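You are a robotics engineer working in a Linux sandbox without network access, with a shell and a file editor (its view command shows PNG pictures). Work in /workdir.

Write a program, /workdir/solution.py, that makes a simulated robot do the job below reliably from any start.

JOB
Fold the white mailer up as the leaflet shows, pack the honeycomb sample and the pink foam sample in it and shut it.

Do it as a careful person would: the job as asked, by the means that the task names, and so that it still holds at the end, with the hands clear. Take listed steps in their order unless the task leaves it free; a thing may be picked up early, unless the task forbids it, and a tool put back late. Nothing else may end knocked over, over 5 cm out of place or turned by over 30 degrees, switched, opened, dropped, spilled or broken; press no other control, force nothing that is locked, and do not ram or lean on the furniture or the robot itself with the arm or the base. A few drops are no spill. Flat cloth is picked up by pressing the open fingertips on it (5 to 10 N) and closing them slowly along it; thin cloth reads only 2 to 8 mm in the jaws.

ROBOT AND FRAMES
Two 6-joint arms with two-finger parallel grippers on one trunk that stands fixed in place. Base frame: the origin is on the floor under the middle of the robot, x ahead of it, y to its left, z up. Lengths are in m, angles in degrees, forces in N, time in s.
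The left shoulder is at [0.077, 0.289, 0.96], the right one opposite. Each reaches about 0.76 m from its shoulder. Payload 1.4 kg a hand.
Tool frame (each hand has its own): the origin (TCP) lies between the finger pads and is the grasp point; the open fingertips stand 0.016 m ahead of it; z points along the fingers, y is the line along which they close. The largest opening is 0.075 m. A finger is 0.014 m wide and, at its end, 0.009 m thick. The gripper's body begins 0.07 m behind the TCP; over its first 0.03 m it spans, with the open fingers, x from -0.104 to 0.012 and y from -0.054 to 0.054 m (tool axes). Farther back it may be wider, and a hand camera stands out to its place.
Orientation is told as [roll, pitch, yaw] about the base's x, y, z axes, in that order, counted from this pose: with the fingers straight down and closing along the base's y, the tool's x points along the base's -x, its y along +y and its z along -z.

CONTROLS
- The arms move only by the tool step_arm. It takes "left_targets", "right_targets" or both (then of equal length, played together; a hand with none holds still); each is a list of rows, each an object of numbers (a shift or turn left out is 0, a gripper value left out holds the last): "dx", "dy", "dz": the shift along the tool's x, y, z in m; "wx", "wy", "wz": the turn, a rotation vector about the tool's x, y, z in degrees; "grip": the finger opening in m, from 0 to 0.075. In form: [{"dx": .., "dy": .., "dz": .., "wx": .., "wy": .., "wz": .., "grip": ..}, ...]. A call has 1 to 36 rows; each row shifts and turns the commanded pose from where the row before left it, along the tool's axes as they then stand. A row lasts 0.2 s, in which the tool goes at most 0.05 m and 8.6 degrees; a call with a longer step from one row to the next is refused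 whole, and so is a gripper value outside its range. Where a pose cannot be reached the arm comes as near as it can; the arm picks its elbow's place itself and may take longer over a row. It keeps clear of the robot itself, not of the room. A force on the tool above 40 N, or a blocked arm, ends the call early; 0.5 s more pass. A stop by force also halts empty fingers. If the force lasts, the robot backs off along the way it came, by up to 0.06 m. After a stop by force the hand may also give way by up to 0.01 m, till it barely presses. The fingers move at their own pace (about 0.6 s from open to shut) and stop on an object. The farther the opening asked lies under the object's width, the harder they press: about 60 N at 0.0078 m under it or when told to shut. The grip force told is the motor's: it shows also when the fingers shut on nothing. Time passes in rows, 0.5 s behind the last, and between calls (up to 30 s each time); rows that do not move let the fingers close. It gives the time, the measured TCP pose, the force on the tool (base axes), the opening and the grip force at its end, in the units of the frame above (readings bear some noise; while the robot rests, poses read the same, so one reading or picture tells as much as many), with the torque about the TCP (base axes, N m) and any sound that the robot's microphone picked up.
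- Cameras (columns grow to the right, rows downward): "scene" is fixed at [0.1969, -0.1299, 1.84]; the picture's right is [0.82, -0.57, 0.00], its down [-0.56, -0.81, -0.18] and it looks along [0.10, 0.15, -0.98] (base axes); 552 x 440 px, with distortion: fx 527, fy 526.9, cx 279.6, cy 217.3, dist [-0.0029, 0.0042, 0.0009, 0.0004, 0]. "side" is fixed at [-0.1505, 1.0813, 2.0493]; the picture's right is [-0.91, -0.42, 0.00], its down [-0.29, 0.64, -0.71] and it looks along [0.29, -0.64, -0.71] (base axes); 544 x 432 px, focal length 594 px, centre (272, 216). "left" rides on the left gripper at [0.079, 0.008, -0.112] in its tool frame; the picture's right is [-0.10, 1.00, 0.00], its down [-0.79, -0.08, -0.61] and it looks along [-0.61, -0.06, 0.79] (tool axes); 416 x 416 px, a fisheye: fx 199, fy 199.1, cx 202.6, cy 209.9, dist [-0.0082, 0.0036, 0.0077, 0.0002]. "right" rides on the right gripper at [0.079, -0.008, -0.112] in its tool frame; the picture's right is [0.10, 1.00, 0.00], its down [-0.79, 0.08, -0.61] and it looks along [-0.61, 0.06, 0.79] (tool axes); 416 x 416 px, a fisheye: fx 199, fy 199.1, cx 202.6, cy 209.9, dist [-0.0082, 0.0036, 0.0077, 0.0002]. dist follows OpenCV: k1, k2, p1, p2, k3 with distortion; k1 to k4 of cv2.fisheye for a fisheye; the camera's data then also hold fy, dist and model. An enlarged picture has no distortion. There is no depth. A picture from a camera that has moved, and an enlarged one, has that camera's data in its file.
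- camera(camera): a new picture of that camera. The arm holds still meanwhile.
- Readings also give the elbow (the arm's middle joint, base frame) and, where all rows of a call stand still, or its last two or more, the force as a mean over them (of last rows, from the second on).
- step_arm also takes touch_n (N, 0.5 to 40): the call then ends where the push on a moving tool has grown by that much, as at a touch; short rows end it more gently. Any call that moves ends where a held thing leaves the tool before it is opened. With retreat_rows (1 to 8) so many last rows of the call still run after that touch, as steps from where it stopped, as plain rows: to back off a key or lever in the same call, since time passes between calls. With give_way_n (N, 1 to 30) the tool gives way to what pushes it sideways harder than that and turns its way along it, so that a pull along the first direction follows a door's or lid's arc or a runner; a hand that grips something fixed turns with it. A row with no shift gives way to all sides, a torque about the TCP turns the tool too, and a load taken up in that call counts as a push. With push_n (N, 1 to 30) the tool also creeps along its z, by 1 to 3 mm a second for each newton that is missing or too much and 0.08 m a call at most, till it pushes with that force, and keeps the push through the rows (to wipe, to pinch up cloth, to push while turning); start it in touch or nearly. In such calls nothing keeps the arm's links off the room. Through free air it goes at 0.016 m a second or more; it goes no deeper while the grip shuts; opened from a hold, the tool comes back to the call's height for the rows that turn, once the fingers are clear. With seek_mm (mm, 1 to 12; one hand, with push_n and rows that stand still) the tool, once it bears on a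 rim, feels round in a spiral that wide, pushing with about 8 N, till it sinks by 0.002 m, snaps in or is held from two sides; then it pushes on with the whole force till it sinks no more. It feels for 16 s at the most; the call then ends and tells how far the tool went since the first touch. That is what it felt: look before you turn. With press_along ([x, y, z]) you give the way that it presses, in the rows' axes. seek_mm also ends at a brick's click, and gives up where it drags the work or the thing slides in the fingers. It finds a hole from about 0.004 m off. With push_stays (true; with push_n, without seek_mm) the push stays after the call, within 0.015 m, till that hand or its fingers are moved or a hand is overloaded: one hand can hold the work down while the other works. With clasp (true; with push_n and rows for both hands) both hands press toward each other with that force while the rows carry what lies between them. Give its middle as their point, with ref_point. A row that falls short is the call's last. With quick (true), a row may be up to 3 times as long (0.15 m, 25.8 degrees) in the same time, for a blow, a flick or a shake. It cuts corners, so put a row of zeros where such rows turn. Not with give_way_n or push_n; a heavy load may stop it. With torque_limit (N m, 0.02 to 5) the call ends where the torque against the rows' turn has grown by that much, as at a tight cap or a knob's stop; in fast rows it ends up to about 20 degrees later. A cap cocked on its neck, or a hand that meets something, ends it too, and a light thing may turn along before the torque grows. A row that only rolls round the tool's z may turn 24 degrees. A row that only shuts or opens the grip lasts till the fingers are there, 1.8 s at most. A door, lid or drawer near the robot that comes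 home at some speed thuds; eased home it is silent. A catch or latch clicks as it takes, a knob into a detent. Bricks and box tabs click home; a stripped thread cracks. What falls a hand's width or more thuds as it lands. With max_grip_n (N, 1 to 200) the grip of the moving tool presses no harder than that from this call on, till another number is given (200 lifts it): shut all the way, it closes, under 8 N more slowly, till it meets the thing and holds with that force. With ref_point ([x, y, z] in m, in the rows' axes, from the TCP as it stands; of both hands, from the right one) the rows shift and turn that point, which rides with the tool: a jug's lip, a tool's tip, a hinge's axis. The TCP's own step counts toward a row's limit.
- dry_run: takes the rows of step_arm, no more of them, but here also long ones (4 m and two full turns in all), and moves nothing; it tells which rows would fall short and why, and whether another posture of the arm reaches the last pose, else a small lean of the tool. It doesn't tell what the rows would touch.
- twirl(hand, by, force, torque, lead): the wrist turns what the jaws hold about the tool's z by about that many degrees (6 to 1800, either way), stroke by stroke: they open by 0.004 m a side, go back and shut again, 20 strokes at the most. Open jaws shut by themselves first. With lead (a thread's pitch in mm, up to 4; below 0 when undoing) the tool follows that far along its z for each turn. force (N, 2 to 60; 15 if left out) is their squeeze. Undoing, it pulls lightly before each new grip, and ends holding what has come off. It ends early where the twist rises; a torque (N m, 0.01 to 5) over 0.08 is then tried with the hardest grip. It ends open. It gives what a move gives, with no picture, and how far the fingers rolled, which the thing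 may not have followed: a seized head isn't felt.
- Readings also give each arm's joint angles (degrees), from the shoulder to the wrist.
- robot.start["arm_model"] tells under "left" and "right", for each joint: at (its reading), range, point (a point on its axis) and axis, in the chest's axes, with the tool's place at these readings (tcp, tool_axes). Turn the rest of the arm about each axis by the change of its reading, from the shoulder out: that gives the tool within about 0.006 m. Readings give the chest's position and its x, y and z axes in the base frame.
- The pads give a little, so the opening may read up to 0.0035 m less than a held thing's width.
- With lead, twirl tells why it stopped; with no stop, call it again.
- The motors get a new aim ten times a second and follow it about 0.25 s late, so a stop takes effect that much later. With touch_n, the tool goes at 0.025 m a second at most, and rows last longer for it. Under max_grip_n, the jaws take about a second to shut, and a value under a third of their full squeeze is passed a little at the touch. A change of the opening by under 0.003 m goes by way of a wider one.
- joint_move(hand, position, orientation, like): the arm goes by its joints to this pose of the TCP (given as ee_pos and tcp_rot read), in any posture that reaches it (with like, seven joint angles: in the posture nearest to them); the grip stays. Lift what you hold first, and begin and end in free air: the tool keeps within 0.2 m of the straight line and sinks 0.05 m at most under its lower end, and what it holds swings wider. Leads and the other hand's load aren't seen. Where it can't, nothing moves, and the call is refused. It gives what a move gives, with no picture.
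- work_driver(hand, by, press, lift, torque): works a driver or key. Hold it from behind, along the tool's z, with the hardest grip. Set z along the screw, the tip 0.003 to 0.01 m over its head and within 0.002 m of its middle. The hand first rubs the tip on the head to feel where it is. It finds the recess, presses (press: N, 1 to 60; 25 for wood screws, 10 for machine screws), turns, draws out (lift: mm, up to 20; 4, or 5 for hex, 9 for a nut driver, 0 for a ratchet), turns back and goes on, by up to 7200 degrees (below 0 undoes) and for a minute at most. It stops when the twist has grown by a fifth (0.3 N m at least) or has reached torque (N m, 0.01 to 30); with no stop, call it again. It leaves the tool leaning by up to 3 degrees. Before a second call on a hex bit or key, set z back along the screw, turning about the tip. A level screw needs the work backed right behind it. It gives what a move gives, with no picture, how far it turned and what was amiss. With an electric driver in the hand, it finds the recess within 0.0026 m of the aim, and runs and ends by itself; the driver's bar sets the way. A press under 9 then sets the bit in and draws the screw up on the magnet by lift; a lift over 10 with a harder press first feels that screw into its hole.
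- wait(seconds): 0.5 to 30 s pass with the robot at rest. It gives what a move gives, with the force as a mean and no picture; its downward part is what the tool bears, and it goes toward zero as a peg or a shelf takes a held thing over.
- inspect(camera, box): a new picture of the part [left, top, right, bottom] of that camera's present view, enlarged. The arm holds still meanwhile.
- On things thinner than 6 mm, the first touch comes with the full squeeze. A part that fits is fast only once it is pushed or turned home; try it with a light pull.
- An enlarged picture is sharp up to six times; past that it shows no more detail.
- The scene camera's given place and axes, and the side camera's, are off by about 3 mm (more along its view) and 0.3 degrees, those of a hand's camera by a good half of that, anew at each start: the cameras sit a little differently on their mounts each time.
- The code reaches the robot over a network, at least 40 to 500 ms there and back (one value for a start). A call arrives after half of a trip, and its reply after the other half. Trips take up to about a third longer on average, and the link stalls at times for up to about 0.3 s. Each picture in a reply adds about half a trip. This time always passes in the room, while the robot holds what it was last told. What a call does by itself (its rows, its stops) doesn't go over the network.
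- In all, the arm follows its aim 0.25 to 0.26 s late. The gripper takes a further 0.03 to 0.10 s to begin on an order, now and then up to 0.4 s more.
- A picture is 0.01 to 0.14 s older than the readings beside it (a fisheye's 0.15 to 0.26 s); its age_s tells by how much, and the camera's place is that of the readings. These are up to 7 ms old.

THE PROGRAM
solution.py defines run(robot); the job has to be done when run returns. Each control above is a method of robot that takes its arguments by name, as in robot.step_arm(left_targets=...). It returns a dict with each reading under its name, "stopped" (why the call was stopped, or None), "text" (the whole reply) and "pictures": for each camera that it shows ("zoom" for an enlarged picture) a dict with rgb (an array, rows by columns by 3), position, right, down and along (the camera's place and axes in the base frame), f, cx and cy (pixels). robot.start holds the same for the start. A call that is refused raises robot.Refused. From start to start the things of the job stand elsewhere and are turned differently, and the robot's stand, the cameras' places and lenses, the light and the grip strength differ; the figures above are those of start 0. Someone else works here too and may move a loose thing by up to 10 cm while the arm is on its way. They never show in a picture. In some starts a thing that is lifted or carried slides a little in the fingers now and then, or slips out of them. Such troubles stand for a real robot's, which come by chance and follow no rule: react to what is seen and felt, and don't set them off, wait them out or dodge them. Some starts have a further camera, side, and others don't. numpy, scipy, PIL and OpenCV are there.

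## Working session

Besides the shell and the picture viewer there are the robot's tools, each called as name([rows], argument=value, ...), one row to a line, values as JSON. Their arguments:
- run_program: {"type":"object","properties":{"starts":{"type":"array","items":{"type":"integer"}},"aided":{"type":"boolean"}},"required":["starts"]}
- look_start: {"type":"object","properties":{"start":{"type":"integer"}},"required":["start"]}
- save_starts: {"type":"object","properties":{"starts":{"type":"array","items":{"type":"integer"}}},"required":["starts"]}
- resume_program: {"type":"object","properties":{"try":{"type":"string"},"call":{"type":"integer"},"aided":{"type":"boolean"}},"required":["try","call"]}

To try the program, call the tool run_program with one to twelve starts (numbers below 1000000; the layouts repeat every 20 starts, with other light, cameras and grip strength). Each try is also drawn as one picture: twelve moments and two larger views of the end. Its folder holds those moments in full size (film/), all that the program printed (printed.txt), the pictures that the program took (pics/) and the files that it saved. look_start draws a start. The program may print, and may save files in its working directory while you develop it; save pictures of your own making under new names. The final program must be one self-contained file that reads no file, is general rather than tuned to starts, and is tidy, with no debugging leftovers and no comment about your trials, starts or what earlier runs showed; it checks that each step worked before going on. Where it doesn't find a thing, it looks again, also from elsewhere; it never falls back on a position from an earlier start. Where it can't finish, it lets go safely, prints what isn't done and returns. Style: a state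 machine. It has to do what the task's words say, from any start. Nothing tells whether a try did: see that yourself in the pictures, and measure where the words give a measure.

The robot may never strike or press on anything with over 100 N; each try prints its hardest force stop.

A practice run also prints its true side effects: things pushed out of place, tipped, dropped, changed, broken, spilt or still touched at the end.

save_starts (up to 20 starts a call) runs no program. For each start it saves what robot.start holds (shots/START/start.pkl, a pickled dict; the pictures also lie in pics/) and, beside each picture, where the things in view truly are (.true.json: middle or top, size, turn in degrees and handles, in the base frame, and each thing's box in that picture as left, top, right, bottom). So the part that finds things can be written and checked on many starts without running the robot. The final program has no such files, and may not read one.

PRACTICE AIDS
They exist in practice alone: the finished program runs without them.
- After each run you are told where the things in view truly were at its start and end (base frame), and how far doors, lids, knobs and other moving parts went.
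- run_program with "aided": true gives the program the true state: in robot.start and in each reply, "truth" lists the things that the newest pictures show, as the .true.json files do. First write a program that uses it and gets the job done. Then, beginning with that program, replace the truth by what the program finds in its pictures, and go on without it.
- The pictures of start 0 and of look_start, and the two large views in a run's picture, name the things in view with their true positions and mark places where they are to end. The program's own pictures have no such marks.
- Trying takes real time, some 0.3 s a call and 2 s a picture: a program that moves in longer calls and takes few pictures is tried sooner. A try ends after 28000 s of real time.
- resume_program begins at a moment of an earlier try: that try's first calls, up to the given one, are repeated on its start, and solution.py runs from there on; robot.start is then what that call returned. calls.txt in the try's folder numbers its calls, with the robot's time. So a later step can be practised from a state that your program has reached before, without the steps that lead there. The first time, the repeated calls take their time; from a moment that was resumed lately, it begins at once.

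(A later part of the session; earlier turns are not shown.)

run_program(starts=[19,2,10,5], aided=true)

```text
start 19: the program ran to its end; ended at 278 s after 146 calls; force stops 0; side effects: mailer is still touched; mailer front is still touched; mailer left front ear is still touched; mailer left side is still touched; mailer left roll is still touched; picture: runs/062_start19/film.png
truly, at the start (base frame, m): white mailer middle [0.319, 0.122, 0.741], turned -91.0 degrees; honeycomb sample middle [0.42, -0.144, 0.749], turned 72.0 degrees; white mailer inside top [0.323, 0.122, 0.743], turned -91.0 degrees; pink foam sample middle [0.605, -0.082, 0.748], turned 38.0 degrees; white mailer front wall middle [0.238, 0.123, 0.741], turned to -0.0 degrees (shut 90.0, open 0.0); white mailer back wall middle [0.4, 0.121, 0.741], turned to -0.0 degrees (shut 90.0, open 0.0); white mailer left outer wall middle [0.32, 0.25, 0.741], turned to -0.0 degrees (shut 90.0, open 0.0); white mailer left front ear middle [0.241, 0.24, 0.741], turned to -0.0 degrees (shut 90.0, open 0.0); white mailer right outer wall middle [0.318, -0.006, 0.741], turned to -0.0 degrees (shut 90.0, open 0.0); white mailer left back ear middle [0.4, 0.238, 0.741], turned to 0.0 degrees (shut 90.0, open 0.0); white mailer right front ear middle [0.238, 0.005, 0.741], turned to -0.0 degrees (shut 90.0, open 0.0); white mailer left wall top middle [0.321, 0.283, 0.741], turned to -0.0 degrees (shut 90.0, open 0.0); white mailer right back ear middle [0.397, 0.004, 0.741], turned to 0.0 degrees (shut 90.0, open 0.0); white mailer right wall top middle [0.317, -0.039, 0.741], turned to -0.0 degrees (shut 90.0, open 0.0); white mailer lid middle [0.48, 0.12, 0.741], turned to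 -0.0 degrees (shut 90.0, open 0.0); white mailer left inner wall middle [0.321, 0.315, 0.741], turned to -0.0 degrees (shut 90.0, open 0.0)
truly, at the end (base frame, m): white mailer middle [0.236, 0.451, 0.833], turned 37.0 degrees; honeycomb sample middle [0.42, -0.144, 0.749], turned 72.0 degrees; white mailer inside top [0.235, 0.454, 0.83], turned 37.0 degrees; pink foam sample middle [0.605, -0.082, 0.748], turned 38.0 degrees; white mailer front wall middle [0.226, 0.424, 0.902], turned to 44.6 degrees (shut 90.0, open 0.0); white mailer right front ear middle [0.316, 0.49, 0.939], turned to -1.0 degrees (shut 90.0, open 0.0); white mailer left front ear middle [0.155, 0.393, 0.87], turned to 124.8 degrees (shut 90.0, open 0.0); white mailer right outer wall middle [0.333, 0.523, 0.874], turned to 0.2 degrees (shut 90.0, open 0.0); white mailer right wall top middle [0.358, 0.541, 0.885], turned to 0.5 degrees (shut 90.0, open 0.0); white mailer back wall middle [0.221, 0.503, 0.777], turned to 35.7 degrees (shut 90.0, open 0.0); white mailer left outer wall middle [0.16, 0.37, 0.785], turned to -48.3 degrees (shut 90.0, open 0.0); white mailer right back ear middle [0.311, 0.568, 0.816], turned to 0.1 degrees (shut 90.0, open 0.0); white mailer right inner wall middle [0.382, 0.56, 0.895], turned to 0.0 degrees (shut 90.0, open 0.0); white mailer left wall top middle [0.16, 0.343, 0.767], turned to -0.1 degrees (shut 90.0, open 0.0); white mailer left back ear middle [0.132, 0.435, 0.74], turned to 1.1 degrees (shut 90.0, open 0.0); white mailer lid middle [0.188, 0.566, 0.743], turned to -0.8 degrees (shut 90.0, open 0.0)
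truly, parts that move: white mailer front wall turns from 90 (shut) to 0 (open) degrees: -0 at the start, -0 to 139 on the way, 44.6 at the end; white mailer back wall turns from 90 (shut) to 0 (open) degrees: -0 at the start, -0 to 94.2 on the way, 35.7 at the end; white mailer left outer wall turns from 90 (shut) to 0 (open) degrees: -0 at the start, -48.3 to 0.3 on the way, -48.3 at the end; white mailer left front ear turns from 90 (shut) to 0 (open) degrees: -0 at the start, -6.2 to 124.8 on the way, 124.8 at the end; white mailer right outer wall turns from 90 (shut) to 0 (open) degrees: -0 at the start, -0 to 0.9 on the way, 0.2 at the end; white mailer left back ear turns from 90 (shut) to 0 (open) degrees: 0 at the start, -0.1 to 1.1 on the way, 1.1 at the end; white mailer right front ear turns from 90 (shut) to 0 (open) degrees: -0 at the start, -6.2 to 0.3 on the way, -1 at the end; white mailer left wall top turns from 90 (shut) to 0 (open) degrees: -0 at the start, -0.1 to 0.5 on the way, -0.1 at the end
146 fold_front a pose was out of reach
END fold_front {}

start 2: the program ran to its end; ended at 262 s after 119 calls; force stops 0; side effects: mailer is still touched; picture: runs/062_start2/film.png
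truly, at the start (base frame, m): white mailer middle [0.472, 0.02, 0.741], turned -71.0 degrees; honeycomb sample middle [0.426, -0.273, 0.749], turned -38.0 degrees; white mailer inside top [0.475, 0.022, 0.743], turned -71.0 degrees; pink foam sample middle [0.578, -0.295, 0.748], turned -157.0 degrees; white mailer left inner wall middle [0.408, 0.202, 0.741], turned to -0.0 degrees (shut 90.0, open 0.0); white mailer left wall top middle [0.418, 0.172, 0.741], turned to -0.0 degrees (shut 90.0, open 0.0); white mailer left outer wall middle [0.429, 0.141, 0.741], turned to -0.0 degrees (shut 90.0, open 0.0); white mailer left back ear middle [0.508, 0.158, 0.741], turned to 0.0 degrees (shut 90.0, open 0.0); white mailer left front ear middle [0.358, 0.105, 0.741], turned to -0.0 degrees (shut 90.0, open 0.0); white mailer left lid wing middle [0.587, 0.176, 0.741], turned to 0.0 degrees (shut 90.0, open 0.0)
truly, at the end (base frame, m): white mailer middle [0.378, 0.184, 0.741], turned -80.0 degrees; honeycomb sample middle [0.426, -0.273, 0.749], turned -38.0 degrees; white mailer inside top [0.382, 0.185, 0.743], turned -80.0 degrees; pink foam sample middle [0.578, -0.295, 0.748], turned -157.0 degrees; white mailer left lid wing middle [0.518, 0.319, 0.742], turned to 0.0 degrees (shut 90.0, open 0.0); white mailer front wall middle [0.298, 0.171, 0.742], turned to 0.1 degrees (shut 90.0, open 0.0); white mailer right outer wall middle [0.399, 0.058, 0.742], turned to 0.0 degrees (shut 90.0, open 0.0); white mailer lid middle [0.536, 0.212, 0.742], turned to -0.0 degrees (shut 90.0, open 0.0); white mailer back wall middle [0.458, 0.198, 0.742], turned to 0.0 degrees (shut 90.0, open 0.0); white mailer tuck flap middle [0.61, 0.224, 0.742], turned to 0.3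 degrees (shut 90.0, open 0.0); white mailer right front ear middle [0.319, 0.055, 0.742], turned to 0.1 degrees (shut 90.0, open 0.0); white mailer left back ear middle [0.436, 0.314, 0.742], turned to 0.2 degrees (shut 90.0, open 0.0); white mailer right back ear middle [0.476, 0.082, 0.742], turned to 0.1 degrees (shut 90.0, open 0.0); white mailer right wall top middle [0.405, 0.026, 0.742], turned to 0.4 degrees (shut 90.0, open 0.0); white mailer right inner wall middle [0.41, -0.006, 0.742], turned to -0.0 degrees (shut 90.0, open 0.0); white mailer left outer wall middle [0.356, 0.311, 0.742], turned to 0.1 degrees (shut 90.0, open 0.0)
truly, parts that move: white mailer left inner wall turns from 90 (shut) to 0 (open) degrees: -0 at the start, -0 to 0.4 on the way, 0.4 at the end; white mailer left wall top turns from 90 (shut) to 0 (open) degrees: -0 at the start, -0.3 to 0.3 on the way, 0.3 at the end; white mailer left outer wall turns from 90 (shut) to 0 (open) degrees: -0 at the start, -0 to 0.1 on the way, 0.1 at the end; white mailer left back ear turns from 90 (shut) to 0 (open) degrees: 0 at the start, 0 to 0.2 on the way, 0.2 at the end; white mailer left front ear turns from 90 (shut) to 0 (open) degrees: -0 at the start, -0 to 0.1 on the way, 0.1 at the end; white mailer left lid wing turns from 90 (shut) to 0 (open) degrees: 0 at the start, -0.1 to 0 on the way, 0 at the end; white mailer right front ear turns from 90 (shut) to 0 (open) degrees: -0 at the start, -0 to 0.1 on the way, 0.1 at the end; white mailer front wall turns from 90 (shut) to 0 (open) degrees: 0 at the start, 0 to 0.1 on the way, 0.1 at the end
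119 lift_back stopped in row 10 (left hand): the arm was blocked (hand on something outside); the commanded pose is now the measured one
END lift_back {'place_blank': 3}

start 10: the program ran to its end; ended at 1363 s after 622 calls; force stops 0; side effects: mailer lid is still touched; mailer left side is still touched; mailer left roll is still touched; picture: runs/062_start10/film.png
truly, at the start (base frame, m): white mailer middle [0.341, 0.286, 0.741], turned -58.0 degrees; honeycomb sample middle [0.454, -0.172, 0.749], turned 14.0 degrees; white mailer inside top [0.344, 0.288, 0.743], turned -58.0 degrees; pink foam sample middle [0.319, -0.073, 0.748], turned -7.0 degrees; white mailer back wall middle [0.41, 0.329, 0.741], turned to -0.0 degrees (shut 90.0, open 0.0); white mailer front wall middle [0.273, 0.243, 0.741], turned to 0.0 degrees (shut 90.0, open 0.0); white mailer right outer wall middle [0.409, 0.177, 0.741], turned to -0.0 degrees (shut 90.0, open 0.0); white mailer right back ear middle [0.471, 0.229, 0.741], turned to 0.0 degrees (shut 90.0, open 0.0); white mailer right front ear middle [0.336, 0.144, 0.741], turned to -0.0 degrees (shut 90.0, open 0.0); white mailer left outer wall middle [0.273, 0.394, 0.741], turned to -0.0 degrees (shut 90.0, open 0.0); white mailer left back ear middle [0.346, 0.428, 0.741], turned to 0.0 degrees (shut 90.0, open 0.0); white mailer left front ear middle [0.211, 0.343, 0.741], turned to -0.0 degrees (shut 90.0, open 0.0); white mailer right wall top middle [0.427, 0.15, 0.741], turned to -0.0 degrees (shut 90.0, open 0.0); white mailer lid middle [0.477, 0.371, 0.741], turned to -0.0 degrees (shut 90.0, open 0.0); white mailer left wall top middle [0.255, 0.422, 0.741], turned to -0.0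 degrees (shut 90.0, open 0.0); white mailer right inner wall middle [0.444, 0.123, 0.741], turned to -0.0 degrees (shut 90.0, open 0.0)
truly, at the end (base frame, m): white mailer middle [0.432, 0.102, 0.741], turned -89.0 degrees; honeycomb sample middle [0.431, 0.109, 0.752], turned 90.0 degrees; white mailer inside top [0.436, 0.102, 0.743], turned -89.0 degrees; pink foam sample middle [0.43, 0.107, 0.769], turned 89.0 degrees; white mailer left wall top middle [0.43, 0.196, 0.801], turned to 80.2 degrees (shut 90.0, open 0.0); white mailer left front ear middle [0.402, 0.196, 0.769], turned to 91.0 degrees (shut 90.0, open 0.0); white mailer left lid wing middle [0.427, 0.187, 0.789], turned to 94.8 degrees (shut 90.0, open 0.0); white mailer left inner wall middle [0.43, 0.193, 0.773], turned to 99.0 degrees (shut 90.0, open 0.0); white mailer left outer wall middle [0.43, 0.2, 0.771], turned to 90.4 degrees (shut 90.0, open 0.0); white mailer left back ear middle [0.458, 0.197, 0.769], turned to 90.9 degrees (shut 90.0, open 0.0); white mailer tuck flap middle [0.367, 0.101, 0.801], turned to 59.1 degrees (shut 90.0, open 0.0); white mailer front wall middle [0.381, 0.101, 0.771], turned to 91.3 degrees (shut 90.0, open 0.0); white mailer lid middle [0.433, 0.102, 0.81], turned to 77.5 degrees (shut 90.0, open 0.0); white mailer right wall top middle [0.434, 0.007, 0.801], turned to 81.3 degrees (shut 90.0, open 0.0); white mailer back wall middle [0.483, 0.103, 0.771], turned to 91.2 degrees (shut 90.0, open 0.0); white mailer right lid wing middle [0.43, 0.017, 0.789], turned to 96.3 degrees (shut 90.0, open 0.0)
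truly, parts that move: white mailer back wall turns from 90 (shut) to 0 (open) degrees: -0 at the start, -0 to 138.3 on the way, 91.2 at the end; white mailer front wall turns from 90 (shut) to 0 (open) degrees: 0 at the start, 0 to 139.5 on the way, 91.3 at the end; white mailer right outer wall turns from 90 (shut) to 0 (open) degrees: -0 at the start, -0.1 to 90.1 on the way, 89.6 at the end; white mailer right back ear turns from 90 (shut) to 0 (open) degrees: 0 at the start, -5.4 to 138.9 on the way, 89.5 at the end; white mailer right front ear turns from 90 (shut) to 0 (open) degrees: -0 at the start, -6.7 to 146.8 on the way, 89.5 at the end; white mailer left outer wall turns from 90 (shut) to 0 (open) degrees: -0 at the start, -0 to 90.4 on the way, 90.4 at the end; white mailer left back ear turns from 90 (shut) to 0 (open) degrees: 0 at the start, -1.3 to 142.5 on the way, 90.9 at the end; white mailer left front ear turns from 90 (shut) to 0 (open) degrees: -0 at the start, -6.7 to 141.1 on the way, 91 at the end
622 shut_lid the front wall is not in the jaws
END shut_lid {'place_blank': 4}

start 5: the program ran to its end; ended at 731 s after 363 calls; force stops 0; side effects: none; picture: runs/062_start5/film.png
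truly, at the start (base frame, m): white mailer middle [0.246, 0.066, 0.741], turned -101.0 degrees; honeycomb sample middle [0.328, -0.19, 0.749], turned 29.0 degrees; white mailer inside top [0.25, 0.065, 0.743], turned -101.0 degrees; pink foam sample middle [0.491, -0.204, 0.748], turned 88.0 degrees; white mailer left back ear middle [0.346, 0.167, 0.741], turned to 0.0 degrees (shut 90.0, open 0.0); white mailer back wall middle [0.326, 0.051, 0.741], turned to -0.0 degrees (shut 90.0, open 0.0); white mailer left outer wall middle [0.269, 0.192, 0.741], turned to -0.0 degrees (shut 90.0, open 0.0); white mailer left wall top middle [0.275, 0.224, 0.741], turned to -0.0 degrees (shut 90.0, open 0.0); white mailer left lid wing middle [0.424, 0.143, 0.741], turned to 0.0 degrees (shut 90.0, open 0.0); white mailer lid middle [0.404, 0.036, 0.741], turned to -0.0 degrees (shut 90.0, open 0.0); white mailer left inner wall middle [0.281, 0.255, 0.741], turned to -0.0 degrees (shut 90.0, open 0.0); white mailer left front ear middle [0.189, 0.196, 0.741], turned to -0.0 degrees (shut 90.0, open 0.0); white mailer front wall middle [0.166, 0.081, 0.741], turned to 0.0 degrees (shut 90.0, open 0.0); white mailer right back ear middle [0.303, -0.064, 0.741], turned to 0.0 degrees (shut 90.0, open 0.0); white mailer tuck flap middle [0.478, 0.022, 0.741], turned to -0.0 degrees (shut 90.0, open 0.0); white mailer right lid wing middle [0.384, -0.07, 0.741], turned to 0.0 degrees (shut 90.0, open 0.0)
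truly, at the end (base frame, m): white mailer middle [0.398, 0.091, 0.741], turned -86.0 degrees; honeycomb sample middle [0.281, -0.168, 0.749], turned 27.0 degrees; white mailer inside top [0.402, 0.091, 0.743], turned -86.0 degrees; pink foam sample middle [0.491, -0.204, 0.748], turned 88.0 degrees; white mailer left lid wing middle [0.454, 0.204, 0.85], turned to -0.1 degrees (shut 90.0, open 0.0); white mailer left wall top middle [0.391, 0.186, 0.801], turned to 80.0 degrees (shut 90.0, open 0.0); white mailer left outer wall middle [0.391, 0.189, 0.771], turned to 89.6 degrees (shut 90.0, open 0.0); white mailer left front ear middle [0.361, 0.184, 0.77], turned to 89.4 degrees (shut 90.0, open 0.0); white mailer left inner wall middle [0.392, 0.182, 0.773], turned to 99.2 degrees (shut 90.0, open 0.0); white mailer left back ear middle [0.424, 0.188, 0.772], turned to 89.4 degrees (shut 90.0, open 0.0); white mailer lid middle [0.461, 0.095, 0.85], turned to 0.9 degrees (shut 90.0, open 0.0); white mailer tuck flap middle [0.468, 0.096, 0.925], turned to 0.9 degrees (shut 90.0, open 0.0); white mailer front wall middle [0.346, 0.087, 0.771], turned to 88.2 degrees (shut 90.0, open 0.0); white mailer right wall top middle [0.405, -0.004, 0.801], turned to 81.3 degrees (shut 90.0, open 0.0); white mailer back wall middle [0.453, 0.095, 0.771], turned to 83.3 degrees (shut 90.0, open 0.0); white mailer right front ear middle [0.375, -0.006, 0.77], turned to 89.4 degrees (shut 90.0, open 0.0)
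truly, parts that move: white mailer left back ear turns from 90 (shut) to 0 (open) degrees: 0 at the start, -1.1 to 139.5 on the way, 89.4 at the end; white mailer back wall turns from 90 (shut) to 0 (open) degrees: -0 at the start, -0 to 138.3 on the way, 83.3 at the end; white mailer left outer wall turns from 90 (shut) to 0 (open) degrees: -0 at the start, -0 to 90 on the way, 89.6 at the end; white mailer left wall top turns from 90 (shut) to 0 (open) degrees: -0 at the start, -0 to 89.1 on the way, 80 at the end; white mailer left lid wing turns from 90 (shut) to 0 (open) degrees: 0 at the start, -0.6 to 11 on the way, -0.1 at the end; white mailer lid turns from 90 (shut) to 0 (open) degrees: -0 at the start, -2.8 to 14.3 on the way, 0.9 at the end; white mailer left inner wall turns from 90 (shut) to 0 (open) degrees: -0 at the start, -0 to 110.5 on the way, 99.2 at the end; white mailer left front ear turns from 90 (shut) to 0 (open) degrees: -0 at the start, -5.7 to 147.6 on the way, 89.4 at the end
363 pack honeycomb there is no free place for the honeycomb sample
END pack honeycomb {'place_blank': 3}
```

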